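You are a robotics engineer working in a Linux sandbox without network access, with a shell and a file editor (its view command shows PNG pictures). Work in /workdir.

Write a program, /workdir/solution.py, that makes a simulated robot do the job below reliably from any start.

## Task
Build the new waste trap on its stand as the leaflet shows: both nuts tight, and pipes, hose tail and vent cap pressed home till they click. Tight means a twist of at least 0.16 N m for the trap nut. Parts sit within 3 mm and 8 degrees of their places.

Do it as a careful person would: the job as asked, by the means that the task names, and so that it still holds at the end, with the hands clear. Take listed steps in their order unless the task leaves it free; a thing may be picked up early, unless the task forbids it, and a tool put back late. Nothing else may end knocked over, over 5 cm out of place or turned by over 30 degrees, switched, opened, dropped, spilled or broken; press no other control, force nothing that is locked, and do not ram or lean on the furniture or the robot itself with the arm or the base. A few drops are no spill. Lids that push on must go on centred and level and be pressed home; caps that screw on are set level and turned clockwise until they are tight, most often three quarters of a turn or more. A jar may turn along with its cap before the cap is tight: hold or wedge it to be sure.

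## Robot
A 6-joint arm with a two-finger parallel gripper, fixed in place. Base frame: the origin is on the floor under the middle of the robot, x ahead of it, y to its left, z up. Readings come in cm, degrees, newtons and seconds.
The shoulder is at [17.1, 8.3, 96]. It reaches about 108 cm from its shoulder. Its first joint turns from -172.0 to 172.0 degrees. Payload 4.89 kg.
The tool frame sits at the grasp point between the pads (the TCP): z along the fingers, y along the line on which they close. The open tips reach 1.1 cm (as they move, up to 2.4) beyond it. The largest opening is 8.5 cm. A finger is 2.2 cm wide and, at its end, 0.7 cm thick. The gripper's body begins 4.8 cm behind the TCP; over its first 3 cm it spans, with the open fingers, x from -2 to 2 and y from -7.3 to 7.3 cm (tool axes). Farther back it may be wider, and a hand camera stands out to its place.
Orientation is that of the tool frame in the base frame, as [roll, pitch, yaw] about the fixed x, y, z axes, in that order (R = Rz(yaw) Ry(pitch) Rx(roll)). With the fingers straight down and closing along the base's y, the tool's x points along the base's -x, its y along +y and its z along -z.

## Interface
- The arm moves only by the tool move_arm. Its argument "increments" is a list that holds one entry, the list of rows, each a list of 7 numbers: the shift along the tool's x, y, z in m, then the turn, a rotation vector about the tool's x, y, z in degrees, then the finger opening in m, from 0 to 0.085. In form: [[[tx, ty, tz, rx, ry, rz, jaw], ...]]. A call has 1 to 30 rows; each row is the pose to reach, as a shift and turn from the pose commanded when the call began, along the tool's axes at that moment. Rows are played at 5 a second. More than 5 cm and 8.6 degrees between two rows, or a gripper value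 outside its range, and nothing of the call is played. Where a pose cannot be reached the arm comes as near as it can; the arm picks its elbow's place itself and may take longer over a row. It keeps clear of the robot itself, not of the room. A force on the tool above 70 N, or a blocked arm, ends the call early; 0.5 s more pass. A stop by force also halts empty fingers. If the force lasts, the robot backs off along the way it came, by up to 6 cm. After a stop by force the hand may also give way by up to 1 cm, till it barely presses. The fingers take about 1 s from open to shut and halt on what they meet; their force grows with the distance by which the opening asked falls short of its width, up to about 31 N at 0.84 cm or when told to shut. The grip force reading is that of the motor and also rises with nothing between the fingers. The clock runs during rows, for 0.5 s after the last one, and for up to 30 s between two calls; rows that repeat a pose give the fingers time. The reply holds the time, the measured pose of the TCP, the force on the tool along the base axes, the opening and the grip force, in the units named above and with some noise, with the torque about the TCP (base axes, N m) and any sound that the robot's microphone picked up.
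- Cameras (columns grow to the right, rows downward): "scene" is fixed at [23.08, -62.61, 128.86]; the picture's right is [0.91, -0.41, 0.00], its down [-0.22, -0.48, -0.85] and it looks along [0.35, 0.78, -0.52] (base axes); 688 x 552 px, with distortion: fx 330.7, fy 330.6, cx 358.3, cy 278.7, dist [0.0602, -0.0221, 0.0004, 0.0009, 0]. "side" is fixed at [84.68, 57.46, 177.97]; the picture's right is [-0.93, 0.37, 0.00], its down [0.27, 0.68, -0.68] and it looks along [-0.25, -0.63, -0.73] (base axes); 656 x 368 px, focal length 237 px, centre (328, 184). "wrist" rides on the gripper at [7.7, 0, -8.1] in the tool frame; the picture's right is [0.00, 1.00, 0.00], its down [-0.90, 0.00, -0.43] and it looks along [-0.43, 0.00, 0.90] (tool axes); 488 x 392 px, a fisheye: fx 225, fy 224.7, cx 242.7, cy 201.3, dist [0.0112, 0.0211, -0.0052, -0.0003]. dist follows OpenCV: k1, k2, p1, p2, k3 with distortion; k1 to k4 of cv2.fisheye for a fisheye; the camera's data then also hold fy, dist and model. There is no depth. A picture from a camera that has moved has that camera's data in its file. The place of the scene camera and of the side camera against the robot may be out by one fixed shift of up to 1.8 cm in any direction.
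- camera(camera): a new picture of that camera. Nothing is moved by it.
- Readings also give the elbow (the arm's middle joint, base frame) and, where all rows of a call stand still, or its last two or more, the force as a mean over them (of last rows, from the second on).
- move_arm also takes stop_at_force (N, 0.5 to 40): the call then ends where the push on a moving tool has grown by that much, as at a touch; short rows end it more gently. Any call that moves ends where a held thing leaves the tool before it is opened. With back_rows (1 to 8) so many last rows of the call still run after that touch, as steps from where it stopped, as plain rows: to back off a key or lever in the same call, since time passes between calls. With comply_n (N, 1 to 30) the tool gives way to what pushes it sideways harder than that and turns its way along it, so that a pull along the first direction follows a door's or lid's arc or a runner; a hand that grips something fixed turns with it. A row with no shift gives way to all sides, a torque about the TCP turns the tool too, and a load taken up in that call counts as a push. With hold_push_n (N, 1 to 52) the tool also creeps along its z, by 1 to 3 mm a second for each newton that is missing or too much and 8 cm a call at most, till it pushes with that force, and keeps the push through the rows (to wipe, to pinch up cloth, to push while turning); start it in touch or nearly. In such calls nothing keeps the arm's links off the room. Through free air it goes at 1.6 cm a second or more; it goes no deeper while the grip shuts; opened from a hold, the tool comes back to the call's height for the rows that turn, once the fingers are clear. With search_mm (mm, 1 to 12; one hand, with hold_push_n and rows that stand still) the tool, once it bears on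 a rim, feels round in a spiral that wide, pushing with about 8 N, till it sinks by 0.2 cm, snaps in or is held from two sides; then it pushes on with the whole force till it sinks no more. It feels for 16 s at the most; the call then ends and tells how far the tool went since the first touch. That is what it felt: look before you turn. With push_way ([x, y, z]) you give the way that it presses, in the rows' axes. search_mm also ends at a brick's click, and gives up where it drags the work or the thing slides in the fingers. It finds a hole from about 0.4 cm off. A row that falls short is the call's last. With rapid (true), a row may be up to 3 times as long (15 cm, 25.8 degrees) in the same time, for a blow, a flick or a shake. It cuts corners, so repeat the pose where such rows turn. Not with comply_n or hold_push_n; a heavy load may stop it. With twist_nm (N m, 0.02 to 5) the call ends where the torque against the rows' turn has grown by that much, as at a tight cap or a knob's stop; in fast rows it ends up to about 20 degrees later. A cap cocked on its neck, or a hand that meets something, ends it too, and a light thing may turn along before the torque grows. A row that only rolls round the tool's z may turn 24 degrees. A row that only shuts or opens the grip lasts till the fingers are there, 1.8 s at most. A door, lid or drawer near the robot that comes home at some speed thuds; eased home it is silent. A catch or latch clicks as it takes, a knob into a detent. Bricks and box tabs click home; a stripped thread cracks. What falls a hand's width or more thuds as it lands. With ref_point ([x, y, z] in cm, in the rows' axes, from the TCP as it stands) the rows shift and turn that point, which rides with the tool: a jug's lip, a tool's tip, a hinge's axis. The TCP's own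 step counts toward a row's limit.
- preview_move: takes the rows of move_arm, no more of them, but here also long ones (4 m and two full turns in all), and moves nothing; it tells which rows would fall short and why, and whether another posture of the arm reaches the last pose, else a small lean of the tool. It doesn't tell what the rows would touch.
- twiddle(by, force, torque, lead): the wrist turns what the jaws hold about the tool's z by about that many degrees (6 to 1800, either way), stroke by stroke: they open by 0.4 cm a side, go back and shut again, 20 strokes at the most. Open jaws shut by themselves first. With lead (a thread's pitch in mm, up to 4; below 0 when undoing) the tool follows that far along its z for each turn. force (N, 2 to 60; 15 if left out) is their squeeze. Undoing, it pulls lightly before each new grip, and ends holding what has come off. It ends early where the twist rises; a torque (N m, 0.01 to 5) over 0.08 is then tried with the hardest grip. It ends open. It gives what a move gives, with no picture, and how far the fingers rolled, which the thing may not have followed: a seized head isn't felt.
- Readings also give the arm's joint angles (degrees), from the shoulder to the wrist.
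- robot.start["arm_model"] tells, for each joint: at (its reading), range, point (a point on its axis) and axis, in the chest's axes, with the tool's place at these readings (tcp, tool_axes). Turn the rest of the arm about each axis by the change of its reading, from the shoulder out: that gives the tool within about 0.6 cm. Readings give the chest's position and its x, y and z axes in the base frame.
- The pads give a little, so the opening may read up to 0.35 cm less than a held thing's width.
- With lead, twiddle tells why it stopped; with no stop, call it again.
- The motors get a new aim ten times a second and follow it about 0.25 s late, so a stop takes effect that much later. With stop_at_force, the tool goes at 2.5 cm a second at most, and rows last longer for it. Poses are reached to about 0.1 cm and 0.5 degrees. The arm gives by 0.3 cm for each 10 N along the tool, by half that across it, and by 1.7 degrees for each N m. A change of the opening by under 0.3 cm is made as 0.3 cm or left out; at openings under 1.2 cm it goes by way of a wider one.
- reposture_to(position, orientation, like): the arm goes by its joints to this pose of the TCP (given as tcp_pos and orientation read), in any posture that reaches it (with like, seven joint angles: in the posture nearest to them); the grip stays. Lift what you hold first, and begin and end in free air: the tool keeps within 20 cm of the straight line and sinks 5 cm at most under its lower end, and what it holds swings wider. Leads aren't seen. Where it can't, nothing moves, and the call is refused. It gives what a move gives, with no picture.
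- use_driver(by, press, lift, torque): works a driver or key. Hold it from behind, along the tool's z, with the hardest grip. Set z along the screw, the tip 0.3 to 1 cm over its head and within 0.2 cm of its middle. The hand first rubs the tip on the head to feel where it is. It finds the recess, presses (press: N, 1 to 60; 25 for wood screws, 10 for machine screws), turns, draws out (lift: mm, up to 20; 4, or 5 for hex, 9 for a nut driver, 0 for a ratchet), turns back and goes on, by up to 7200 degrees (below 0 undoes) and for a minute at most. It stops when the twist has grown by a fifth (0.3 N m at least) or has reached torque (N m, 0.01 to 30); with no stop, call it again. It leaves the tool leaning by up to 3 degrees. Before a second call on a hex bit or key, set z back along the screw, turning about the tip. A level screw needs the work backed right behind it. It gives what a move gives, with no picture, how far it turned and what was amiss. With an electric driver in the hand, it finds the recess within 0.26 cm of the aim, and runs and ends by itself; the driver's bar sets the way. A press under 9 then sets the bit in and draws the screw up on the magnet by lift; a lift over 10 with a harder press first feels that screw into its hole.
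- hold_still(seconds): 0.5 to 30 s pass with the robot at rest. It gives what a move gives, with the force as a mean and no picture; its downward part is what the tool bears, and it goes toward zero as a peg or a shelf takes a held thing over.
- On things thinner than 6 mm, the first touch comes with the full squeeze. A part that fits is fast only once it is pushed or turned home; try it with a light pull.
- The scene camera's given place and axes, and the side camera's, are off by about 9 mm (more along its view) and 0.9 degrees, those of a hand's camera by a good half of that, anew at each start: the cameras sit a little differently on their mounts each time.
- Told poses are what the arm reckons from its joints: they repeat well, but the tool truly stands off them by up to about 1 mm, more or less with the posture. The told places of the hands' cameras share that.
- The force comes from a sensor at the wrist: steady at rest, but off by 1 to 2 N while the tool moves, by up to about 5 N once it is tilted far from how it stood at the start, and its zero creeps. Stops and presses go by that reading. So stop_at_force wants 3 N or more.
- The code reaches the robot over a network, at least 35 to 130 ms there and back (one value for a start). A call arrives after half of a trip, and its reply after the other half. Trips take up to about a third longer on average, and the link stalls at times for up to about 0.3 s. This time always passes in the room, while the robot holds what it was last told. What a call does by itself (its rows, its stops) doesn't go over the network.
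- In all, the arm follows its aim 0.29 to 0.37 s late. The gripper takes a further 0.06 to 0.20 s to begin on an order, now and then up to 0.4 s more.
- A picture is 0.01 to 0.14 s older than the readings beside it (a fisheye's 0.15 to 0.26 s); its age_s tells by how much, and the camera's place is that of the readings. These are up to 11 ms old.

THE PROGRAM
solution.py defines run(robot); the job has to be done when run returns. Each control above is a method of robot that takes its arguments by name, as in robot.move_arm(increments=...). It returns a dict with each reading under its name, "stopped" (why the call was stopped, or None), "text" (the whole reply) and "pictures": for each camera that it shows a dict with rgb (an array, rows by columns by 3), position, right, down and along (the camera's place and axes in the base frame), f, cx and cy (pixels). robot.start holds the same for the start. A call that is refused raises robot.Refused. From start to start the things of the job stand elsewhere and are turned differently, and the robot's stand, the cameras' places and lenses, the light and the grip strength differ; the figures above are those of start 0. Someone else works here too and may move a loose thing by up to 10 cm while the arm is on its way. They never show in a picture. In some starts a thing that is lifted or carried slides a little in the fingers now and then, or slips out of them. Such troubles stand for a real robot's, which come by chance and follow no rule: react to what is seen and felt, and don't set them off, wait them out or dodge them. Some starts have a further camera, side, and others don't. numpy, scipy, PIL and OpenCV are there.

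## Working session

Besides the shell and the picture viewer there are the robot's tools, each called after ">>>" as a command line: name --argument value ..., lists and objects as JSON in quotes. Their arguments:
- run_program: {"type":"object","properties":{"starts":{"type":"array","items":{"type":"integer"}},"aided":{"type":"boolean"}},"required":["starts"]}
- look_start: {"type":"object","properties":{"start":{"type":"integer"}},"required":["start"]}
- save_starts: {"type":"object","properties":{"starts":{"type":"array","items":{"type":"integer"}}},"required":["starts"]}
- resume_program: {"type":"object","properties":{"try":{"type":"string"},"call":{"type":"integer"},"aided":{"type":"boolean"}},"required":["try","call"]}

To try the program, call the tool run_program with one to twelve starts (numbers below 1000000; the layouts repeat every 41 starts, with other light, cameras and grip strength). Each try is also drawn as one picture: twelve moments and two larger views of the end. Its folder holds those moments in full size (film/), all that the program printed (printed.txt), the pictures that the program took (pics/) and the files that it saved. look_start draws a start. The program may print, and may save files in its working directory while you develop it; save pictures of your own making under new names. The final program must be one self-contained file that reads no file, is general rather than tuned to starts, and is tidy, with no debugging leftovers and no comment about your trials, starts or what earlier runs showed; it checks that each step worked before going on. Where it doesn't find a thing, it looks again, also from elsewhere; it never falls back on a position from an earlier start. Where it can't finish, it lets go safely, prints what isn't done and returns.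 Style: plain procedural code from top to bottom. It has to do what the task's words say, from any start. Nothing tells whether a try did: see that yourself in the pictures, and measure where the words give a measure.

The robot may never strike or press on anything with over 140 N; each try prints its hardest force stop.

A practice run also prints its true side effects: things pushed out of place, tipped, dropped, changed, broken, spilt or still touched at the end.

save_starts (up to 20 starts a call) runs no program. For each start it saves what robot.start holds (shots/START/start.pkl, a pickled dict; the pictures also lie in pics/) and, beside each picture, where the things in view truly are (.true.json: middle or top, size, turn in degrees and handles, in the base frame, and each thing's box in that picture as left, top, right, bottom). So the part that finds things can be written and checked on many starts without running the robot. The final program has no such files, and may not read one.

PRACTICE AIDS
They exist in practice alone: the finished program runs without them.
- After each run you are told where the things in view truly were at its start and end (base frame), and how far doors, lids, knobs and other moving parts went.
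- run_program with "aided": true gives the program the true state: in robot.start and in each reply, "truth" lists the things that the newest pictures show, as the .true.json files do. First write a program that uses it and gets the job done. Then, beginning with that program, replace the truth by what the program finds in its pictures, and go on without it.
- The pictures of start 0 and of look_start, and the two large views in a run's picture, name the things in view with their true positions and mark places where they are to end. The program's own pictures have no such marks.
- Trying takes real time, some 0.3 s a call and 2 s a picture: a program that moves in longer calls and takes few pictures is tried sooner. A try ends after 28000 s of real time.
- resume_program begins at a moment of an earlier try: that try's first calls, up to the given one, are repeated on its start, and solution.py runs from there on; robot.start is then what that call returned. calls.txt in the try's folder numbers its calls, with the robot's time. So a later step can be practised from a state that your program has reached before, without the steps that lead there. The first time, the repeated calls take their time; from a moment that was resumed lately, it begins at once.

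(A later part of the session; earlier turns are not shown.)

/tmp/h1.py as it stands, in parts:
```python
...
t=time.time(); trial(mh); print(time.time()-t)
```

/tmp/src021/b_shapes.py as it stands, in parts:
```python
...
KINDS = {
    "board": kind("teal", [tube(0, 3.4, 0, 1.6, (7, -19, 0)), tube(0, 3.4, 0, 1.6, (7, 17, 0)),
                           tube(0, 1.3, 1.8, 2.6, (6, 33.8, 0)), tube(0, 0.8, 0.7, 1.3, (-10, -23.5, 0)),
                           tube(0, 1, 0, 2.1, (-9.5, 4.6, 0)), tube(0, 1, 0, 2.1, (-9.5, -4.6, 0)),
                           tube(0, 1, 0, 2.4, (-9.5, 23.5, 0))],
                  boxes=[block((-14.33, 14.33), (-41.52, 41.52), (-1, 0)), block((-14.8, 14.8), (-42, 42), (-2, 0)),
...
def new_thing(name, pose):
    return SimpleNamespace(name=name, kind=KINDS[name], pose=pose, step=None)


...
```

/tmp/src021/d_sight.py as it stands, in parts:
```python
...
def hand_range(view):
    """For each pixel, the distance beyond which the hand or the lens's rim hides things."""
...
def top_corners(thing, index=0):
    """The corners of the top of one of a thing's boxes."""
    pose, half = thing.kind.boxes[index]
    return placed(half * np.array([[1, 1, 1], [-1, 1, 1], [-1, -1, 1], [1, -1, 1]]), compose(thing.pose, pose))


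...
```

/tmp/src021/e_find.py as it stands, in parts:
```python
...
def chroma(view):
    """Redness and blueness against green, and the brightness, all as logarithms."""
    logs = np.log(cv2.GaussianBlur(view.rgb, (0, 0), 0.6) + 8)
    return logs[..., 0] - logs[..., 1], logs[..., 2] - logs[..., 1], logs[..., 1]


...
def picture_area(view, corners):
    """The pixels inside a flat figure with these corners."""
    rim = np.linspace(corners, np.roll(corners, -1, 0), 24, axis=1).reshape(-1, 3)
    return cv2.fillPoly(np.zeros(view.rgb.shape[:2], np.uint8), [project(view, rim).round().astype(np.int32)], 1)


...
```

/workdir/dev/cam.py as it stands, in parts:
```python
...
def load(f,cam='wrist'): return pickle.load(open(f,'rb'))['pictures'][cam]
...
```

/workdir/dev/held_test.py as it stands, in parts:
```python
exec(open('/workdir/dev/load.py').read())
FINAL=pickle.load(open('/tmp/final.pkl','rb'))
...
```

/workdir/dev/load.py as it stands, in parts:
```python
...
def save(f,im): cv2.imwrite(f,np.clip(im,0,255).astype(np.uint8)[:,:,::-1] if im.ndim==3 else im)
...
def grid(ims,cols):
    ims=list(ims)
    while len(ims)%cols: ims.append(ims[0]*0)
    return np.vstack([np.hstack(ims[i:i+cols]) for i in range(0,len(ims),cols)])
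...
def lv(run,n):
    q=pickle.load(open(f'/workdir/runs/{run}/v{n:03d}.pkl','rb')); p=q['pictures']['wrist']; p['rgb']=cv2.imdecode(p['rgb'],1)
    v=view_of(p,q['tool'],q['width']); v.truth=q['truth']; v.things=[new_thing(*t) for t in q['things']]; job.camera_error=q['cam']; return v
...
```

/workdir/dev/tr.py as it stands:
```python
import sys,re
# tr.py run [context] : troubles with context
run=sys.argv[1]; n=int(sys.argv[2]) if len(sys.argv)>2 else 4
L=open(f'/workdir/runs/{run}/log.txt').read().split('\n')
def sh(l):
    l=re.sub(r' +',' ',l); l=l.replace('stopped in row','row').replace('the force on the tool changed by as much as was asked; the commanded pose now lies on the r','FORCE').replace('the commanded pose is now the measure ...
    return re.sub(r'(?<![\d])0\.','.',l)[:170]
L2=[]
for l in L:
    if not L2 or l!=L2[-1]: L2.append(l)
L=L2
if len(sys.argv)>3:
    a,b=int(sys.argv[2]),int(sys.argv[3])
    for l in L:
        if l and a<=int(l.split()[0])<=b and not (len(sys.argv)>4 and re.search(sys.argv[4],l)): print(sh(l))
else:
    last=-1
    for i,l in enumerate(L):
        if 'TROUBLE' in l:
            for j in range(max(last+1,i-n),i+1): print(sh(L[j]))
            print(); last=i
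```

>>> run_program --starts '[11,16,17,18,19,21,22,23,25,27,29,40]' --aided true

```text
start 11: the program ran to its end; ended at 1168 s after 603 calls; force stops 0; side effects: none; picture: runs/021_start11/film.png
truly, at the start (base frame, cm): red seal middle [68.1, 15.6, 76.5], turned -90.0 degrees; red seal middle [68.1, 6.4, 76.5], turned -90.0 degrees; waste gasket middle [68.1, 34.5, 76.5], turned -90.0 degrees; waste bowl middle [91.3, 46.1, 77.4], turned -114.0 degrees; basket strainer middle [64.2, 45.4, 77.0], turned -166.0 degrees; blue check valve middle [74.9, 3.9, 76.4], turned 2.0 degrees; yellow vent float middle [89.6, -12.5, 76.3], turned -177.0 degrees; trap nut middle [72.7, 44.9, 76.1], turned 63.0 degrees; trap nut middle [71.8, -13.7, 76.1], turned 115.0 degrees; inlet pipe middle [88.8, 32.6, 76.8], turned -27.0 degrees; hose tail middle [90.1, -7.9, 76.5], turned 4.0 degrees; outlet tee middle [93.9, -21.1, 76.7], turned -75.0 degrees; vent cap middle [61.4, -14.9, 76.1], turned -143.0 degrees; trap bend stand middle [83.1, 11.0, 80.6], turned -90.0 degrees; teal work board middle [77.6, 11.0, 76.2], turned -90.0 degrees
truly, at the end (base frame, cm): waste gasket middle [83.1, 15.6, 92.3], turned -94.0 degrees; waste bowl middle [83.1, 15.6, 92.8], turned -145.0 degrees; basket strainer middle [83.1, 15.5, 94.9], turned -164.0 degrees; trap nut middle [83.1, 15.6, 86.0], turned 68.0 degrees; trap nut middle [83.1, 6.4, 86.0], turned 120.0 degrees; inlet pipe middle [83.0, 18.0, 87.6], turned -89.0 degrees; hose tail middle [83.0, 21.8, 92.6], turned -179.0 degrees; outlet tee middle [83.1, 4.9, 88.6], turned -88.0 degrees; vent cap middle [83.1, 6.4, 94.1], turned -98.0 degrees; trap bend stand middle [83.1, 11.0,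 80.6], turned -90.0 degrees; teal work board middle [77.6, 11.0, 76.2], turned -90.0 degrees
The trap is built.

start 16: the program ran to its end; ended at 18 s after 10 calls; force stops 0; side effects: none; picture: runs/021_start16/film.png
truly, at the start (base frame, cm): red seal middle [58.1, 15.6, 76.5], turned -90.0 degrees; red seal middle [58.1, 6.4, 76.5], turned -90.0 degrees; waste gasket middle [58.1, 34.5, 76.5], turned -90.0 degrees; waste bowl middle [68.7, 42.9, 77.4], turned -90.0 degrees; basket strainer middle [60.0, 45.3, 77.0], turned -100.0 degrees; blue check valve middle [65.3, -2.0, 76.4], turned 48.0 degrees; yellow vent float middle [85.7, -26.8, 75.0], turned -88.0 degrees; trap nut middle [53.4, 24.7, 76.1], turned -124.0 degrees; trap nut middle [66.5, -9.0, 76.1], turned 81.0 degrees; inlet pipe middle [85.0, 37.5, 76.1], turned -158.0 degrees; hose tail middle [53.8, -12.7, 76.5], turned 65.0 degrees; outlet tee middle [58.8, -26.2, 77.1], turned 28.0 degrees; vent cap middle [78.0, -18.4, 76.6], turned -99.0 degrees
truly, at the end (base frame, cm): red seal middle [58.1, 15.6, 76.5], turned -90.0 degrees; red seal middle [58.1, 6.4, 76.5], turned -90.0 degrees; waste gasket middle [58.1, 34.5, 76.5], turned -90.0 degrees; waste bowl middle [68.7, 42.9, 77.4], turned -90.0 degrees; basket strainer middle [60.0, 45.3, 77.0], turned -100.0 degrees; blue check valve middle [65.3, -2.0, 76.4], turned 48.0 degrees; yellow vent float middle [85.7, -26.8, 75.0], turned -88.0 degrees; trap nut middle [53.4, 24.7, 76.1], turned -124.0 degrees; trap nut middle [66.5, -9.0, 76.1], turned 81.0 degrees; inlet pipe middle [85.0, 37.5, 76.1], turned -158.0 degrees; hose tail middle [53.8, -12.7, 76.5], turned 65.0 degrees; outlet tee middle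 [58.8, -26.2, 77.1], turned 28.0 degrees; vent cap middle [78.0, -18.4, 76.6], turned -99.0 degrees; trap bend stand middle [73.1, 11.0, 80.6], turned -90.0 degrees; teal work board middle [67.6, 11.0, 76.2], turned -90.0 degrees
Stopped: the work board is not in sight. Not done: inlet seal, outlet seal, inlet nut, outlet nut, inlet pipe, outlet tee, check valve, vent float, hose tail, vent cap, gasket, bowl, strainer.

start 17: the program ran to its end; ended at 1446 s after 789 calls; force stops 0; side effects: none; picture: runs/021_start17/film.png
truly, at the start (base frame, cm): red seal middle [63.1, 5.6, 76.5], turned -90.0 degrees; red seal middle [63.1, -3.6, 76.5], turned -90.0 degrees; waste gasket middle [63.1, 24.5, 76.5], turned -90.0 degrees; waste bowl middle [85.1, 33.2, 77.4], turned -123.0 degrees; basket strainer middle [70.6, 23.8, 77.0], turned 91.0 degrees; blue check valve middle [79.4, -13.4, 76.4], turned 145.0 degrees; yellow vent float middle [56.1, -30.6, 75.2], turned 11.0 degrees; trap nut middle [65.0, 15.0, 76.1], turned 44.0 degrees; trap nut middle [69.4, -21.9, 76.1], turned 26.0 degrees; inlet pipe middle [79.6, 20.5, 79.4], turned -90.0 degrees; hose tail middle [66.8, -12.6, 76.5], turned -140.0 degrees; outlet tee middle [73.1, -36.3, 77.1], turned 131.0 degrees; vent cap middle [85.3, -31.0, 76.6], turned 38.0 degrees
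truly, at the end (base frame, cm): red seal middle [78.1, 5.7, 86.1], turned -90.0 degrees; red seal middle [78.1, -3.6, 86.1], turned -89.0 degrees; waste gasket middle [78.1, 5.6, 92.3], turned -91.0 degrees; waste bowl middle [78.1, 5.6, 92.8], turned -120.0 degrees; basket strainer middle [78.1, 5.7, 94.9], turned 91.0 degrees; trap nut middle [78.1, 5.6, 86.0], turned 53.0 degrees; trap nut middle [78.1, -3.6, 86.0], turned 31.0 degrees; inlet pipe middle [78.2, 8.0, 87.6], turned -91.0 degrees; hose tail middle [78.2, 11.8, 92.6], turned 61.0 degrees; outlet tee middle [78.1, -5.1, 88.6], turned -91.0 degrees; vent cap middle [78.1, -3.6, 94.1], turned 38.0 degrees; trap bend stand middle [78.1, 1.0, 80.6], turned -90.0 degrees; teal work board middle [72.6, 1.0, 76.2], turned -90.0 degrees
Trying again: the fingers did not close on the nut as they should.
Trying again: the outlet tee does not go into its place.
The trap is built.

start 18: the program ran to its end; ended at 1291 s after 673 calls; force stops 0; side effects: none; picture: runs/021_start18/film.png
truly, at the start (base frame, cm): red seal middle [63.1, 15.6, 76.5], turned -90.0 degrees; red seal middle [63.1, 6.4, 76.5], turned -90.0 degrees; waste gasket middle [63.1, 34.5, 76.5], turned -90.0 degrees; waste bowl middle [83.3, 42.8, 77.4], turned 178.0 degrees; basket strainer middle [62.6, 44.0, 77.0], turned 18.0 degrees; blue check valve middle [68.9, 2.6, 76.4], turned -72.0 degrees; yellow vent float middle [90.2, 1.9, 75.0], turned 96.0 degrees; trap nut middle [63.8, 23.7, 76.1], turned 25.0 degrees; trap nut middle [58.9, -6.4, 76.1], turned -122.0 degrees; inlet pipe middle [76.9, 31.1, 76.8], turned -177.0 degrees; hose tail middle [69.4, -24.7, 76.5], turned -73.0 degrees; outlet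 tee middle [70.4, -19.3, 77.1], turned -156.0 degrees; vent cap middle [71.7, -11.4, 76.6], turned -67.0 degrees
truly, at the end (base frame, cm): red seal middle [78.2, 15.6, 86.1], turned -86.0 degrees; red seal middle [78.1, 6.4, 86.1], turned -90.0 degrees; waste gasket middle [78.2, 15.5, 92.3], turned -91.0 degrees; waste bowl middle [78.2, 15.6, 92.8], turned 178.0 degrees; basket strainer middle [78.2, 15.6, 94.9], turned 18.0 degrees; blue check valve middle [78.2, 21.8, 91.1], turned -72.0 degrees; yellow vent float middle [78.1, 6.4, 93.7], turned -28.0 degrees; trap nut middle [78.2, 15.6, 86.0], turned 30.0 degrees; trap nut middle [78.1, 6.4, 86.0], turned -115.0 degrees; inlet pipe middle [78.2, 18.0, 87.6], turned -91.0 degrees; hose tail middle [78.2, 21.8, 92.6], turned 124.0 degrees; outlet tee middle [78.1, 4.9, 88.6], turned -90.0 degrees; vent cap middle [78.1, 6.4, 94.1], turned -67.0 degrees; trap bend stand middle [78.2, 11.0, 80.6], turned -90.0 degrees; teal work board middle [72.6, 11.0, 76.2], turned -90.0 degrees
Trying again: the hand did not get where it should.
The trap is built.

start 19: the program ran to its end; ended at 1387 s after 734 calls; force stops 0; side effects: none; picture: runs/021_start19/film.png
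truly, at the start (base frame, cm): red seal middle [63.1, 10.6, 76.5], turned -90.0 degrees; red seal middle [63.1, 1.4, 76.5], turned -90.0 degrees; waste gasket middle [63.1, 29.5, 76.5], turned -90.0 degrees; waste bowl middle [83.4, 41.3, 77.4], turned 30.0 degrees; basket strainer middle [61.8, 39.7, 77.0], turned 180.0 degrees; blue check valve middle [84.0, -29.1, 76.4], turned 162.0 degrees; yellow vent float middle [68.5, 1.2, 76.3], turned 18.0 degrees; trap nut middle [58.5, 21.1, 76.1], turned 165.0 degrees; trap nut middle [69.4, -9.7, 76.1], turned 102.0 degrees; inlet pipe middle [71.8, 25.1, 76.8], turned -72.0 degrees; hose tail middle [60.2, -14.4, 76.5], turned 19.0 degrees; outlet tee middle [72.8, -20.9, 77.1], turned -159.0 degrees; vent cap middle [89.5, -3.4, 75.8], turned -92.0 degrees
truly, at the end (base frame, cm): waste gasket middle [78.1, 10.6, 92.3], turned -107.0 degrees; waste bowl middle [78.1, 10.6, 92.8], turned 30.0 degrees; basket strainer middle [78.1, 10.6, 94.9], turned 180.0 degrees; trap nut middle [78.2, 1.4, 86.0], turned 172.0 degrees; trap nut middle [78.2, 10.6, 86.0], turned 109.0 degrees; inlet pipe middle [78.2, 13.0, 87.6], turned -90.0 degrees; hose tail middle [78.2, 16.8, 92.6], turned -103.0 degrees; outlet tee middle [78.1, -0.1, 88.6], turned -92.0 degrees; vent cap middle [78.2, 1.4, 94.1], turned -13.0 degrees; trap bend stand middle [78.2, 6.0, 80.6], turned -90.0 degrees; teal work board middle [72.7, 6.0, 76.2], turned -90.0 degrees
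Trying again: the vent cap slipped out of the fingers.
Trying again: the gasket slipped out of the fingers.
The trap is built.

start 21: the program ran to its end; ended at 1154 s after 601 calls; force stops 0; side effects: none; picture: runs/021_start21/film.png
truly, at the start (base frame, cm): red seal middle [63.1, 10.6, 76.5], turned -90.0 degrees; red seal middle [63.1, 1.4, 76.5], turned -90.0 degrees; waste gasket middle [63.1, 29.5, 76.5], turned -90.0 degrees; waste bowl middle [60.7, 40.9, 77.4], turned -29.0 degrees; basket strainer middle [86.6, 21.5, 77.0], turned -71.0 degrees; blue check valve middle [59.0, -25.3, 76.4], turned 38.0 degrees; yellow vent float middle [65.1, -27.8, 76.3], turned -39.0 degrees; trap nut middle [59.4, 19.8, 76.1], turned -21.0 degrees; trap nut middle [65.8, -8.7, 76.1], turned -66.0 degrees; inlet pipe middle [76.4, 25.6, 76.8], turned 163.0 degrees; hose tail middle [80.4, -31.2, 76.5], turned -106.0 degrees; outlet tee middle [75.9, -10.8, 77.1], turned -72.0 degrees; vent cap middle [60.2, -32.9, 76.6], turned 123.0 degrees
truly, at the end (base frame, cm): red seal middle [78.1, 10.6, 86.1], turned -89.0 degrees; waste gasket middle [78.0, 10.6, 92.3], turned -87.0 degrees; waste bowl middle [78.1, 10.6, 92.8], turned -30.0 degrees; basket strainer middle [78.1, 10.6, 94.9], turned -71.0 degrees; trap nut middle [78.1, 10.6, 86.0], turned -15.0 degrees; trap nut middle [78.1, 1.4, 86.0], turned -59.0 degrees; inlet pipe middle [78.1, 13.0, 87.6], turned -89.0 degrees; hose tail middle [78.0, 16.8, 92.6], turned 77.0 degrees; outlet tee middle [78.0, -0.1, 88.6], turned -91.0 degrees; vent cap middle [78.1, 1.4, 94.1], turned 116.0 degrees; trap bend stand middle [78.1, 6.0, 80.6], turned -90.0 degrees; teal work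 board middle [72.6, 6.0, 76.2], turned -90.0 degrees
Trying again: the inlet pipe slipped out of the fingers.
The trap is built.

start 22: the program ran to its end; ended at 2700 s after 1187 calls; force stops 0; side effects: none; picture: runs/021_start22/film.png
truly, at the start (base frame, cm): red seal middle [58.1, 5.6, 76.5], turned -90.0 degrees; red seal middle [58.1, -3.6, 76.5], turned -90.0 degrees; waste gasket middle [58.1, 24.5, 76.5], turned -90.0 degrees; waste bowl middle [81.0, 35.4, 77.4], turned -94.0 degrees; basket strainer middle [67.6, 29.4, 77.0], turned -6.0 degrees; yellow vent float middle [76.8, -40.2, 76.3], turned 78.0 degrees; trap nut middle [65.9, 16.5, 76.1], turned -73.0 degrees; trap nut middle [59.5, -31.4, 76.1], turned 153.0 degrees; inlet pipe middle [77.1, 25.4, 76.8], turned 170.0 degrees; hose tail middle [77.8, -35.4, 76.5], turned -150.0 degrees; outlet tee middle [78.7, -22.7, 77.1], turned 65.0 degrees; vent cap middle [66.1, -22.7, 76.6], turned -52.0 degrees; teal work board middle [67.6, 1.0, 76.2], turned -90.0 degrees; trap bend stand middle [73.1, 1.0, 80.6], turned -90.0 degrees
truly, at the end (base frame, cm): red seal middle [73.1, 5.6, 86.1], turned -89.0 degrees; red seal middle [73.1, -3.5, 86.1], turned -89.0 degrees; waste gasket middle [73.0, 7.8, 92.7], turned -114.0 degrees; waste bowl middle [81.0, 35.4, 77.4], turned -94.0 degrees; basket strainer middle [67.6, 29.4, 77.0], turned -6.0 degrees; trap nut middle [73.1, 5.6, 86.0], turned -65.0 degrees; trap nut middle [73.1, -3.6, 86.0], turned 147.0 degrees; inlet pipe middle [73.1, 8.0, 87.6], turned -90.0 degrees; hose tail middle [73.1, 11.8, 92.6], turned -67.0 degrees; outlet tee middle [73.1, -5.1, 88.6], turned -89.0 degrees; vent cap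 middle [73.1, -3.6, 94.1], turned -52.0 degrees; trap bend stand middle [73.1, 1.0, 80.6], turned -90.0 degrees; teal work board middle [67.6, 1.0, 76.2], turned -90.0 degrees
Trying again: the inlet pipe slipped out of the fingers.
Trying again: the gasket slipped out of the fingers.
Trying again: no gasket can be found.
Trying again: the fingers met something on their way in.
Trying again: no gasket can be found.
Trying again: the fingers met something on their way in.
Trying again: no gasket can be found.
Trying again: no gasket can be found.
Trying again: no gasket can be found.
Trying again: the fingers met something on their way in.
Trying again: no gasket can be found.
Trying again: no gasket can be found.
Trying again: no gasket can be found.
Stopped: too many tries have failed. Not done: gasket, bowl, strainer.

start 23: the program ran to its end; ended at 1198 s after 633 calls; force stops 0; side effects: none; picture: runs/021_start23/film.png
truly, at the start (base frame, cm): red seal middle [58.1, 15.6, 76.5], turned -90.0 degrees; red seal middle [58.1, 6.4, 76.5], turned -90.0 degrees; waste gasket middle [58.1, 34.5, 76.5], turned -90.0 degrees; waste bowl middle [73.6, 44.5, 77.4], turned -90.0 degrees; basket strainer middle [58.2, 45.6, 77.0], turned 35.0 degrees; blue check valve middle [68.6, -18.2, 76.4], turned -161.0 degrees; yellow vent float middle [62.9, 5.3, 76.3], turned -101.0 degrees; trap nut middle [52.5, 26.9, 76.0], turned 85.0 degrees; trap nut middle [54.3, -4.1, 76.1], turned -5.0 degrees; inlet pipe middle [71.6, 34.0, 76.8], turned 39.0 degrees; hose tail middle [63.5, -5.6, 76.5], turned 22.0 degrees; outlet tee middle [78.4, -13.4, 77.1], turned -74.0 degrees; vent cap middle [78.7, -24.0, 76.6], turned 89.0 degrees; trap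 bend stand middle [73.1, 11.0, 80.6], turned -90.0 degrees; teal work board middle [67.6, 11.0, 76.2], turned -90.0 degrees
truly, at the end (base frame, cm): red seal middle [73.1, 15.6, 86.1], turned -90.0 degrees; red seal middle [73.1, 6.4, 86.1], turned -90.0 degrees; waste gasket middle [73.1, 15.6, 92.3], turned -88.0 degrees; waste bowl middle [73.1, 15.6, 92.8], turned -90.0 degrees; basket strainer middle [73.1, 15.7, 94.9], turned 36.0 degrees; trap nut middle [73.1, 15.6, 86.0], turned 87.0 degrees; trap nut middle [73.1, 6.4, 86.0], turned 1.0 degrees; inlet pipe middle [73.1, 17.9, 87.6], turned -90.0 degrees; hose tail middle [73.1, 21.8, 92.6], turned -155.0 degrees; outlet tee middle [73.1, 4.8, 88.6], turned -90.0 degrees; vent cap middle [73.1, 6.4, 94.1], turned 89.0 degrees; trap bend stand middle [73.1, 11.0, 80.6], turned -90.0 degrees; teal work board middle [67.6, 11.0, 76.2], turned -90.0 degrees
Trying again: the hose tail has been moved.
The trap is built.

start 25: the program ran to its end; ended at 1449 s after 757 calls; force stops 0; side effects: none; picture: runs/021_start25/film.png
truly, at the start (base frame, cm): red seal middle [63.1, 5.6, 76.5], turned -90.0 degrees; red seal middle [63.1, -3.6, 76.5], turned -90.0 degrees; waste gasket middle [63.1, 24.5, 76.5], turned -90.0 degrees; waste bowl middle [91.6, 29.5, 76.5], turned 83.0 degrees; basket strainer middle [72.8, 32.7, 77.0], turned -4.0 degrees; blue check valve middle [72.0, -20.6, 76.4], turned -114.0 degrees; yellow vent float middle [64.5, -14.3, 76.3], turned -57.0 degrees; trap nut middle [63.1, 15.3, 76.1], turned -90.0 degrees; trap nut middle [85.8, -27.7, 76.1], turned 12.0 degrees; inlet pipe middle [71.1, 18.4, 76.8], turned 50.0 degrees; hose tail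 middle [74.4, -36.0, 76.5], turned -127.0 degrees; outlet tee middle [85.0, -37.1, 77.1], turned -54.0 degrees; vent cap middle [58.5, -38.0, 76.6], turned 100.0 degrees
truly, at the end (base frame, cm): waste gasket middle [78.1, 5.5, 92.3], turned -90.0 degrees; waste bowl middle [78.1, 5.6, 92.8], turned 102.0 degrees; basket strainer middle [78.1, 5.5, 94.9], turned -5.0 degrees; trap nut middle [78.1, 5.6, 86.0], turned -80.0 degrees; trap nut middle [78.1, -3.6, 86.0], turned 20.0 degrees; inlet pipe middle [78.1, 8.0, 87.6], turned -90.0 degrees; hose tail middle [78.1, 11.8, 92.6], turned 78.0 degrees; outlet tee middle [78.1, -5.1, 88.6], turned -89.0 degrees; vent cap middle [78.1, -3.6, 94.1], turned 170.0 degrees; trap bend stand middle [78.1, 1.0, 80.6], turned -90.0 degrees; teal work board middle [72.6, 1.0, 76.2], turned -90.0 degrees
Trying again: the seal slipped out of the fingers.
Trying again: the vent float slipped out of the fingers.
Trying again: the vent cap slipped out of the fingers.
Trying again: a pose is out of reach.
Trying again: a pose is out of reach.
The trap is built.

start 27: the program ran to its end; ended at 2704 s after 1237 calls; force stops 0; side effects: none; picture: runs/021_start27/film.png
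truly, at the start (base frame, cm): red seal middle [58.1, 10.6, 76.5], turned -90.0 degrees; red seal middle [58.1, 1.4, 76.5], turned -90.0 degrees; waste gasket middle [58.1, 29.5, 76.5], turned -90.0 degrees; waste bowl middle [79.8, 40.6, 77.4], turned -42.0 degrees; basket strainer middle [63.1, 41.4, 77.0], turned -27.0 degrees; blue check valve middle [61.3, -24.4, 76.4], turned -161.0 degrees; yellow vent float middle [56.4, -21.4, 76.3], turned 0.0 degrees; trap nut middle [63.5, 21.2, 76.1], turned -96.0 degrees; trap nut middle [53.4, -11.4, 76.1], turned -155.0 degrees; inlet pipe middle [78.3, 29.3, 76.8], turned -176.0 degrees; hose tail middle [72.9, -21.1, 76.5], turned 73.0 degrees; outlet tee middle [80.2, -21.3, 77.1], turned -72.0 degrees; vent cap middle [64.6, -16.2, 76.6], turned 173.0 degrees
truly, at the end (base frame, cm): waste bowl middle [79.8, 40.6, 77.4], turned -42.0 degrees; basket strainer middle [63.1, 41.4, 77.0], turned -27.0 degrees; trap nut middle [73.1, 10.6, 86.0], turned -88.0 degrees; trap nut middle [73.1, 1.4, 86.0], turned -146.0 degrees; inlet pipe middle [73.1, 12.9, 87.6], turned -91.0 degrees; hose tail middle [73.2, 16.8, 92.6], turned -49.0 degrees; outlet tee middle [73.1, -0.2, 88.6], turned -90.0 degrees; vent cap middle [73.1, 1.4, 94.2], turned 172.0 degrees; trap bend stand middle [73.1, 6.0, 80.6], turned -90.0 degrees; teal work board middle [67.6, 6.0, 76.2], turned -90.0 degrees
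Trying again: the seal slipped out of the fingers.
Trying again: the fingers did not close on the seal as they should.
Trying again: the fingers did not close on the seal as they should.
Trying again: the fingers did not close on the seal as they should.
Trying again: the fingers did not close on the seal as they should.
Trying again: the gasket slipped out of the fingers.
Trying again: the fingers met something on their way in.
Trying again: no gasket can be found.
Trying again: the gasket has been moved.
Trying again: no gasket can be found.
Trying again: no gasket can be found.
Trying again: no gasket can be found.
Trying again: no gasket can be found.
Trying again: the fingers met something on their way in.
Trying again: no gasket can be found.
Trying again: the fingers met something on their way in.
Trying again: no gasket can be found.
Stopped: too many tries have failed. Not done: gasket, bowl, strainer.

start 29: the program ran to its end; ended at 1253 s after 634 calls; force stops 0; side effects: none; picture: runs/021_start29/film.png
truly, at the start (base frame, cm): red seal middle [68.1, 5.6, 76.5], turned -90.0 degrees; red seal middle [68.1, -3.6, 76.5], turned -90.0 degrees; waste gasket middle [68.1, 24.5, 76.5], turned -90.0 degrees; waste bowl middle [65.9, 33.2, 77.4], turned -94.0 degrees; basket strainer middle [76.0, 18.8, 77.0], turned 122.0 degrees; blue check valve middle [84.2, -12.4, 76.4], turned -59.0 degrees; yellow vent float middle [77.3, -13.3, 76.3], turned 31.0 degrees; trap nut middle [65.9, 16.3, 76.1], turned 11.0 degrees; trap nut middle [63.7, -19.6, 76.1], turned -168.0 degrees; inlet pipe middle [83.7, 22.5, 76.8], turned 120.0 degrees; hose tail middle [72.0, -37.6, 76.5], turned 149.0 degrees; outlet tee middle [61.4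, 2.1, 76.5], turned 1.0 degrees; vent cap middle [89.5, -33.8, 76.6], turned 88.0 degrees; teal work board middle [77.6, 1.0, 76.2], turned -90.0 degrees; trap bend stand middle [83.1, 1.0, 80.6], turned -90.0 degrees
truly, at the end (base frame, cm): red seal middle [83.1, 5.7, 86.1], turned -89.0 degrees; red seal middle [83.1, -3.6, 86.1], turned -81.0 degrees; waste gasket middle [83.0, 5.7, 92.3], turned -91.0 degrees; waste bowl middle [83.1, 5.7, 92.8], turned -94.0 degrees; basket strainer middle [83.1, 5.7, 94.9], turned 122.0 degrees; trap nut middle [83.1, 5.6, 86.0], turned 14.0 degrees; trap nut middle [83.1, -3.6, 86.0], turned -162.0 degrees; inlet pipe middle [83.1, 8.0, 87.6], turned -89.0 degrees; hose tail middle [83.0, 11.8, 92.6], turned -63.0 degrees; outlet tee middle [83.1, -5.1, 88.6], turned -91.0 degrees; vent cap middle [83.1, -3.6, 94.1], turned 87.0 degrees; trap bend stand middle [83.1, 1.0, 80.6], turned -90.0 degrees; teal work board middle [77.6, 1.0, 76.2], turned -90.0 degrees
Trying again: the seal slipped out of the fingers.
The trap is built.

start 40: the program ran to its end; ended at 1214 s after 642 calls; force stops 0; side effects: none; picture: runs/021_start40/film.png
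truly, at the start (base frame, cm): red seal middle [68.1, 20.6, 76.5], turned -90.0 degrees; red seal middle [68.1, 11.4, 76.5], turned -90.0 degrees; waste gasket middle [68.1, 39.5, 76.5], turned -90.0 degrees; waste bowl middle [97.1, 50.0, 76.5], turned -20.0 degrees; basket strainer middle [65.6, 50.1, 77.0], turned 54.0 degrees; blue check valve middle [73.0, 4.0, 76.4], turned -21.0 degrees; yellow vent float middle [94.3, -21.4, 75.0], turned -90.0 degrees; trap nut middle [64.0, 31.2, 76.1], turned 66.0 degrees; trap nut middle [74.1, -3.9, 76.1], turned 154.0 degrees; inlet pipe middle [78.0, 39.8, 76.8], turned -5.0 degrees; hose tail middle [64.9, -9.5, 76.5], turned -91.0 degrees; outlet tee middle [73.2, -19.8, 77.1], turned -106.0 degrees; vent cap middle [63.4, -2.3, 76.6], turned 58.0 degrees
truly, at the end (base frame, cm): waste gasket middle [83.1, 20.6, 92.3], turned -92.0 degrees; waste bowl middle [83.0, 20.6, 92.8], turned -52.0 degrees; basket strainer middle [83.0, 20.5, 94.9], turned 54.0 degrees; trap nut middle [83.1, 20.6, 86.0], turned 70.0 degrees; trap nut middle [83.1, 11.4, 86.0], turned 161.0 degrees; inlet pipe middle [83.0, 22.9, 87.6], turned -89.0 degrees; hose tail middle [82.9, 26.8, 92.6], turned 160.0 degrees; outlet tee middle [83.1, 9.8, 88.6], turned -90.0 degrees; vent cap middle [83.1, 11.4, 94.1], turned 58.0 degrees; trap bend stand middle [83.1, 16.0, 80.6], turned -90.0 degrees; teal work board middle [77.6, 16.0, 76.2], turned -90.0 degrees
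Trying again: the fingers did not close on the nut as they should.
The trap is built.
```

```bash
cd /workdir; cat > /tmp/q.py <<'E'
exec(open('/workdir/dev/load.py').read())
vs=[lv('021_start16',n) for n in (1,2,3,4)]
ims=[v.rgb for v in vs]
for v in vs:
    red,blue,_=chroma(v)
    ims.append(np.repeat((((red < -0.13) & (blue - red > 0.1))*255.)[...,None],3,2))
save('/tmp/a.png',cv2.resize(grid(ims,4),None,fx=.8,fy=.8))
for v in vs:
    half = KINDS["board"].boxes[0][1]
    b=new_thing('board',(np.array([67.6,11,75.1]),np.eye(3)))
    m=cv2.erode(picture_area(v,top_corners(b)),np.ones((9,9)))>0
    m&=hand_range(v)>100
    red,blue,l=chroma(v)
    if m.sum(): print(m.sum(),np.percentile(red[m],[10,50,90]),np.percentile(blue[m],[10,50,90]),np.percentile(l[m],[10,50,90]), np.median(v.rgb[m],0))
E
python3 /tmp/q.py
```

```text
32795 [-0.29 -0.23  0.1 ] [-0.17 -0.12 -0.11] [4.62 5.   5.3 ] [116. 141. 123.]
29723 [-0.3  -0.24  0.09] [-0.14 -0.12 -0.11] [4.67 5.05 5.41] [114. 149. 131.]
27893 [-0.29 -0.23  0.11] [-0.18 -0.13 -0.11] [4.53 4.97 5.22] [110. 137. 119.]
49485 [-0.29 -0.23  0.11] [-0.16 -0.13 -0.11] [4.6  4.98 5.3 ] [118. 138. 120.]
```

View /tmp/a.png

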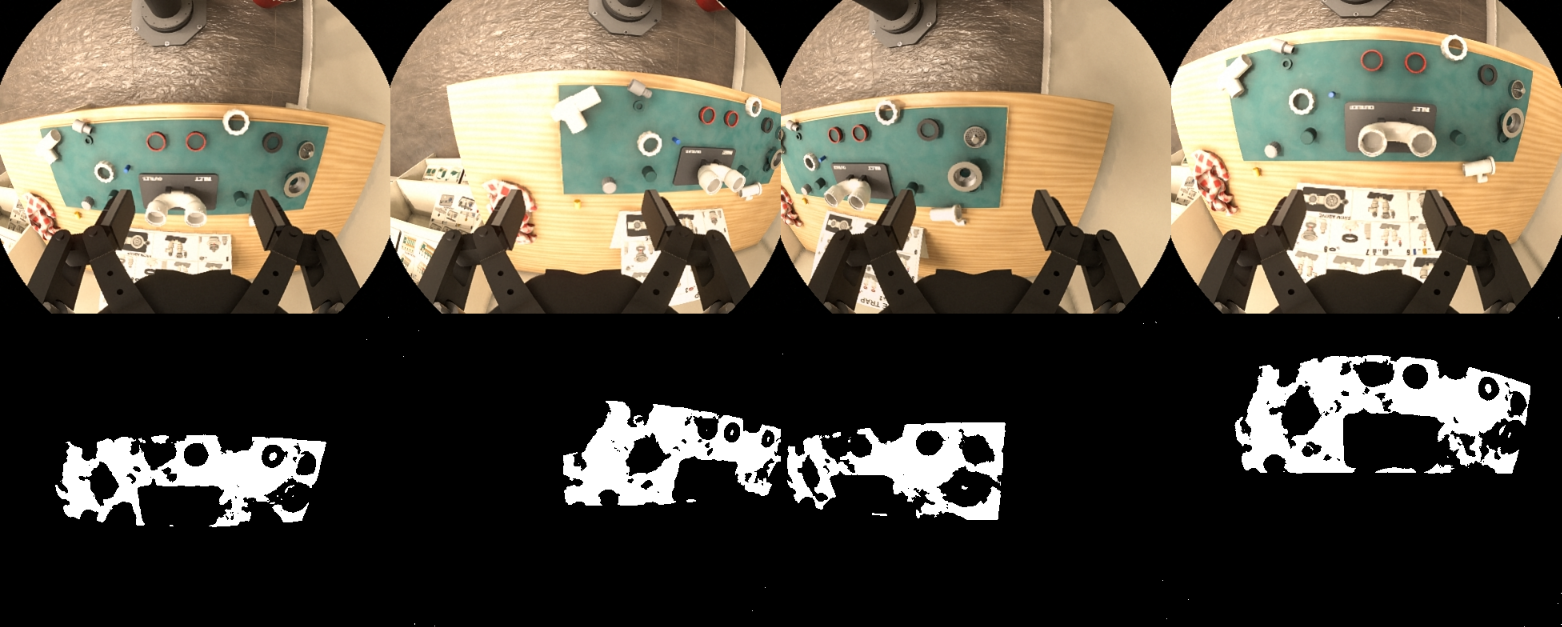

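>>> save_starts --starts '[100,101,102,103,104,105,106,107,108,109,110,111,112,113,114,115,116,117,118,119]'

```text
shots/100: start.pkl, pics/000_scene.true.json, pics/000_wrist.true.json, pics/000_side.true.json
shots/101: start.pkl, pics/000_scene.true.json, pics/000_wrist.true.json, pics/000_side.true.json
shots/102: start.pkl, pics/000_scene.true.json, pics/000_wrist.true.json, pics/000_side.true.json
shots/103: start.pkl, pics/000_scene.true.json, pics/000_wrist.true.json, pics/000_side.true.json
shots/104: start.pkl, pics/000_scene.true.json, pics/000_wrist.true.json, pics/000_side.true.json
shots/105: start.pkl, pics/000_scene.true.json, pics/000_wrist.true.json, pics/000_side.true.json
shots/106: start.pkl, pics/000_scene.true.json, pics/000_wrist.true.json, pics/000_side.true.json
shots/107: start.pkl, pics/000_scene.true.json, pics/000_wrist.true.json, pics/000_side.true.json
shots/108: start.pkl, pics/000_scene.true.json, pics/000_wrist.true.json, pics/000_side.true.json
shots/109: start.pkl, pics/000_scene.true.json, pics/000_wrist.true.json, pics/000_side.true.json
shots/110: start.pkl, pics/000_scene.true.json, pics/000_wrist.true.json, pics/000_side.true.json
shots/111: start.pkl, pics/000_scene.true.json, pics/000_wrist.true.json, pics/000_side.true.json
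shots/112: start.pkl, pics/000_scene.true.json, pics/000_wrist.true.json, pics/000_side.true.json
shots/113: start.pkl, pics/000_scene.true.json, pics/000_wrist.true.json, pics/000_side.true.json
shots/114: start.pkl, pics/000_scene.true.json, pics/000_wrist.true.json
shots/115: start.pkl, pics/000_scene.true.json, pics/000_wrist.true.json, pics/000_side.true.json
shots/116: start.pkl, pics/000_scene.true.json, pics/000_wrist.true.json, pics/000_side.true.json
shots/117: start.pkl, pics/000_scene.true.json, pics/000_wrist.true.json, pics/000_side.true.json
shots/118: start.pkl, pics/000_scene.true.json, pics/000_wrist.true.json, pics/000_side.true.json
shots/119: start.pkl, pics/000_scene.true.json, pics/000_wrist.true.json, pics/000_side.true.json
```

```bash
cd /workdir; ls shots | tr '\n' ' '; python3 dev/tr.py 021_start22 1040 1420 'peck|built|short|aim' | cut -c1-140 | head -60
```

```text
0 1 10 100 101 102 103 104 105 106 107 108 109 11 110 111 112 113 114 115 116 117 118 119 12 13 14 15 16 17 18 19 2 20 21 22 23 24 25 26 27 28 29 3 30 31 32 33 34 35 36 37 38 39 4 40 41 42 43 5 6 7 8 9  1040 v153 held [-.05 -.03 -.04] [ .46 -.92 -.19] sh .97 n 57 ERR [-.06 -.05 -.09] tilt 0 yaw -89.0
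 1045 v153 > row 5: the held thing left the tool;  [75.03 5.77 98.74] [ .1 .5 -.6]
 1047 v153 TROUBLE the gasket slipped out of the fingers
 1078 v156 review gasket [73.05 4.66 76.5 ] tilt .2 sh .17 n 122 m -0 ERR [ .05 -3.14 -16.2 ] tilt 13 yaw -114.0
 1078 v156 refound gasket [68.99 -6.96 77.24] tilt 146.0 sh .56 n 190 m 1 ERR [ -4.01 -14.76 -15.46] tilt 13 yaw -114.0
 1078 v156 refound strainer [77.31 6.31 76.78] tilt 128.8 sh .64 n 84 m 4 ERR [ 9.71 -23.09 -.22] tilt 0 yaw -6.0
 1102 v159 ===== gasket call 570 real 2190
 1117 v161 review gasket [69.46 -7.53 77.28] tilt 125.5 sh .28 n 137 m -14 ERR [ -3.54 -15.33 -15.42] tilt 13 yaw -114.0
 1134 v165 search bowl [80.92 35.43 77.3 ] tilt .0 sh .87 n 407 m 136 ERR [-.08 .03 -.1 ] tilt 0 yaw -94.0
 1134 v165 search strainer [67.65 29.55 76.8 ] tilt .0 sh .84 n 147 m 71 ERR [ .05 .15 -.2 ] tilt 0 yaw -6.0
 1134 v165 search gasket [ 85.19 -53.7 75.07] tilt 14.6 sh .77 n 55 m 12 ERR [ 12.19 -61.5 -17.63] tilt 13 yaw -114.0
 1148 v167 review gasket [ 85.64 -53.38 75.57] tilt 12.5 sh .40 n 169 m -0 ERR [ 12.64 -61.18 -17.13] tilt 13 yaw -114.0
 1168 v171 search bowl [80.92 35.43 77.3 ] tilt .0 sh .87 n 407 m 136 ERR [-.08 .03 -.1 ] tilt 0 yaw -94.0
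 1168 v171 search strainer [67.65 29.55 76.8 ] tilt .0 sh .84 n 147 m 71 ERR [ .05 .15 -.2 ] tilt 0 yaw -6.0
 1168 v171 search gasket [ 85.12 -52.45 75.45] tilt 32.4 sh .66 n 135 m 12 ERR [ 12.12 -60.25 -17.25] tilt 13 yaw -114.0
 1184 v173 review gasket [ 85.58 -52.25 75. ] tilt 17.3 sh .43 n 193 m -4 ERR [ 12.58 -60.05 -17.7 ] tilt 13 yaw -114.0
 1184 v173 refound gasket [ 81.57 -54.94 76.5 ] tilt 90.0 sh .60 n 154 m 10 ERR [ 8.57 -62.74 -16.2 ] tilt 13 yaw -114.0
 1184 v173 refound strainer [ 91.27 -55.14 75.34] tilt 130.6 sh .60 n 212 m 13 ERR [ 23.67 -84.54 -1.66] tilt 0 yaw -6.0
 1200 v175 review gasket [ 81.19 -55.32 76.59] tilt 110.7 sh .38 n 129 m -9 ERR [ 8.19 -63.12 -16.11] tilt 13 yaw -114.0
 1200 v175 review strainer [ 90.35 -54.57 75.93] tilt 126.5 sh .47 n 222 m 3 ERR [ 22.75 -83.97 -1.07] tilt 0 yaw -6.0
 1200 v175 refound strainer [ 90.05 -57.14 77.11] tilt 46.4 sh .56 n 259 m 10 ERR [ 22.45 -86.54 .11] tilt 0 yaw -6.0
 1200 v175 TROUBLE no gasket can be found
 1228 v178 ===== gasket call 621 real 2374
 1256 v182 search bowl [80.92 35.43 77.3 ] tilt .0 sh .87 n 407 m 136 ERR [-.08 .03 -.1 ] tilt 0 yaw -94.0
 1256 v182 search strainer [ 90.05 -57.14 77.11] tilt 46.4 sh .56 n 259 m 10 ERR [ 22.45 -86.54 .11] tilt 0 yaw -6.0
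 1256 v182 search gasket [67.93 29.94 75.91] tilt 10.3 sh .70 n 157 m 10 ERR [ -5.07 22.14 -16.79] tilt 13 yaw -114.0
 1268 v184 review gasket [67.51 29.52 76.03] tilt 15.1 sh .67 n 187 m 12 ERR [ -5.49 21.72 -16.67] tilt 13 yaw -114.0
 1268 v184 plan 1.26 lean 15/0 (1.33 2.83) tcp [ 1.75 -.82 2.75] cam el 46
 1276 v185 before grasp .49 91
 1276 v185 final gasket [67.51 29.52 76.06] tilt 14.1 sh .63 n 276 m 9 ERR [ -5.49 21.72 -16.64] tilt 13 yaw -114.0
 1279 v185 > row 5: FORCEo [68.88 31.44 81.12] [1.3 .6 .5]
 1279 v185 TROUBLE the fingers met something on their way in
 1295 v188 review gasket [67.52 29.49 76.08] tilt 14.3 sh .57 n 281 m 8 ERR [ -5.48 21.69 -16.62] tilt 13 yaw -114.0
 1295 v188 refound strainer [67.54 29.4 76.8 ] tilt .0 sh .85 n 176 m 94 ERR [-.06 . -.2 ] tilt 0 yaw -6.0
 1315 v191 ===== gasket call 660 real 2480
 1338 v195 search bowl [80.92 35.43 77.3 ] tilt .0 sh .87 n 407 m 136 ERR [-.08 .03 -.1 ] tilt 0 yaw -94.0
 1338 v195 search strainer [67.54 29.4 76.8 ] tilt .0 sh .85 n 176 m 94 ERR [-.06 . -.2 ] tilt 0 yaw -6.0
 1366 v201 search bowl [80.92 35.43 77.3 ] tilt .0 sh .87 n 407 m 136 ERR [-.08 .03 -.1 ] tilt 0 yaw -94.0
 1366 v201 search strainer [67.54 29.4 76.8 ] tilt .0 sh .85 n 176 m 94 ERR [-.06 . -.2 ] tilt 0 yaw -6.0
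 1366 v201 search gasket [ 80.46 -52.78 76.24] tilt 54.4 sh .64 n 110 m 6 ERR [ 7.46 -60.58 -16.46] tilt 13 yaw -114.0
 1391 v203 review gasket [ 80.37 -52.97 76.23] tilt 83.2 sh .52 n 158 m 3 ERR [ 7.37 -60.77 -16.47] tilt 13 yaw -114.0
 1391 v203 refound strainer [ 88.77 -56.02 77.07] tilt 71.1 sh .57 n 217 m 4 ERR [ 21.17 -85.42 .07] tilt 0 yaw -6.0
 1391 v203 refound bowl [ 98.86 -58.41 76.21] tilt 36.4 sh .55 n 343 m 5 ERR [ 17.86 -93.81 -1.19] tilt 0 yaw -94.0
 1416 v207 search strainer [67.55 29.66 76.8 ] tilt .0 sh .71 n 147 m 58 ERR [-.05 .26 -.2 ] tilt 0 yaw -6.0
 1416 v207 search gasket [ 84.74 -52.27 75.51] tilt 30.4 sh .72 n 131 m 9 ERR [ 11.74 -60.07 -17.19] tilt 13 yaw -114.0
 1416 v207 search bowl [102.62 -58.2 76.58] tilt 38.8 sh .68 n 101 m 24 ERR [ 21.62 -93.6 -.82] tilt 0 yaw -94.0
```

```bash
cd /workdir; python3 dev/tr.py 021_start27 1200 1600 'peck|built|short|aim|search (bowl|strainer)' | cut -c1-140 | grep -A14 'gasket slipped' | head -24; cat > /tmp/q.py <<'E'
exec(open('/workdir/dev/load.py').read())
import re
ims=[]
for run in ('021_start22','021_start27'):
    n=[int(l.split()[1][1:]) for l in open(f'/workdir/runs/{run}/log.txt') if 'gasket slipped' in l][0]
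    for k in (4,5,6):
        v=lv(run,n+k); g=[t for t in v.truth if t['name']=='waste gasket']
        print(run,n+k,g and (g[0]['centre'],g[0]['tilt']))
        ims.append(v.rgb)
save('/tmp/a.png',grid(ims,3))
E
python3 /tmp/q.py
```

```text
 1226 v183 TROUBLE the gasket slipped out of the fingers
 1251 v186 review gasket [72.98 10.67 76.5 ] tilt .2 sh .08 n 148 m -0 ERR [-54.82 75.67 . ] tilt 90 yaw 133.0
 1268 v189 ===== gasket call 680 real 2544
 1287 v193 search gasket [ 85.67 -49.69 74.84] tilt 18.1 sh .72 n 127 m 19 ERR [-42.13 15.31 -1.66] tilt 90 yaw 133.0
 1301 v195 review gasket [ 85.35 -49.43 75.73] tilt 13.7 sh .30 n 172 m -0 ERR [-42.45 15.57 -.77] tilt 90 yaw 133.0
 1301 v195 refound strainer [ 88.38 -50.24 76.39] tilt 135.9 sh .60 n 202 m 1 ERR [ 25.28 -91.64 -.61] tilt 0 yaw -26.0
 1340 v199 search gasket [63.2 41.54 76.55] tilt 21.7 sh .74 n 89 m 20 ERR [-64.6 106.54 .05] tilt 90 yaw 133.0
 1352 v201 review gasket [63.13 41.58 76.06] tilt 12.2 sh .62 n 192 m 10 ERR [-64.67 106.58 -.44] tilt 90 yaw 133.0
 1352 v201 plan 1.24 lean 12/0 (1.33 2.83) tcp [ .67 -1.82 2.75] cam el 46
 1356 v202 before grasp .60 91
 1356 v202 final gasket [63.14 41.58 76.1 ] tilt 12.1 sh .60 n 278 m 7 ERR [-64.66 106.58 -.4 ] tilt 90 yaw 133.0
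 1358 v202 > row 4: FORCEo [64.44 43.66 81.09] [-.5 .3 .8]
 1358 v202 TROUBLE the fingers met something on their way in
 1373 v205 review gasket [63.2 41.42 76.08] tilt 17.7 sh .63 n 280 m 11 ERR [-64.6 106.42 -.42] tilt 90 yaw 133.0
 1391 v208 ===== gasket call 733 real 2729
021_start22 157 ([73.0, 7.8, 92.7], 13)
021_start22 158 ([73.0, 7.8, 92.7], 13)
021_start22 159 ([73.0, 7.8, 92.7], 13)
021_start27 187 ([127.8, -65.0, 76.5], 90)
021_start27 188 ([127.8, -65.0, 76.5], 90)
021_start27 189 ([127.8, -65.0, 76.5], 90)
```

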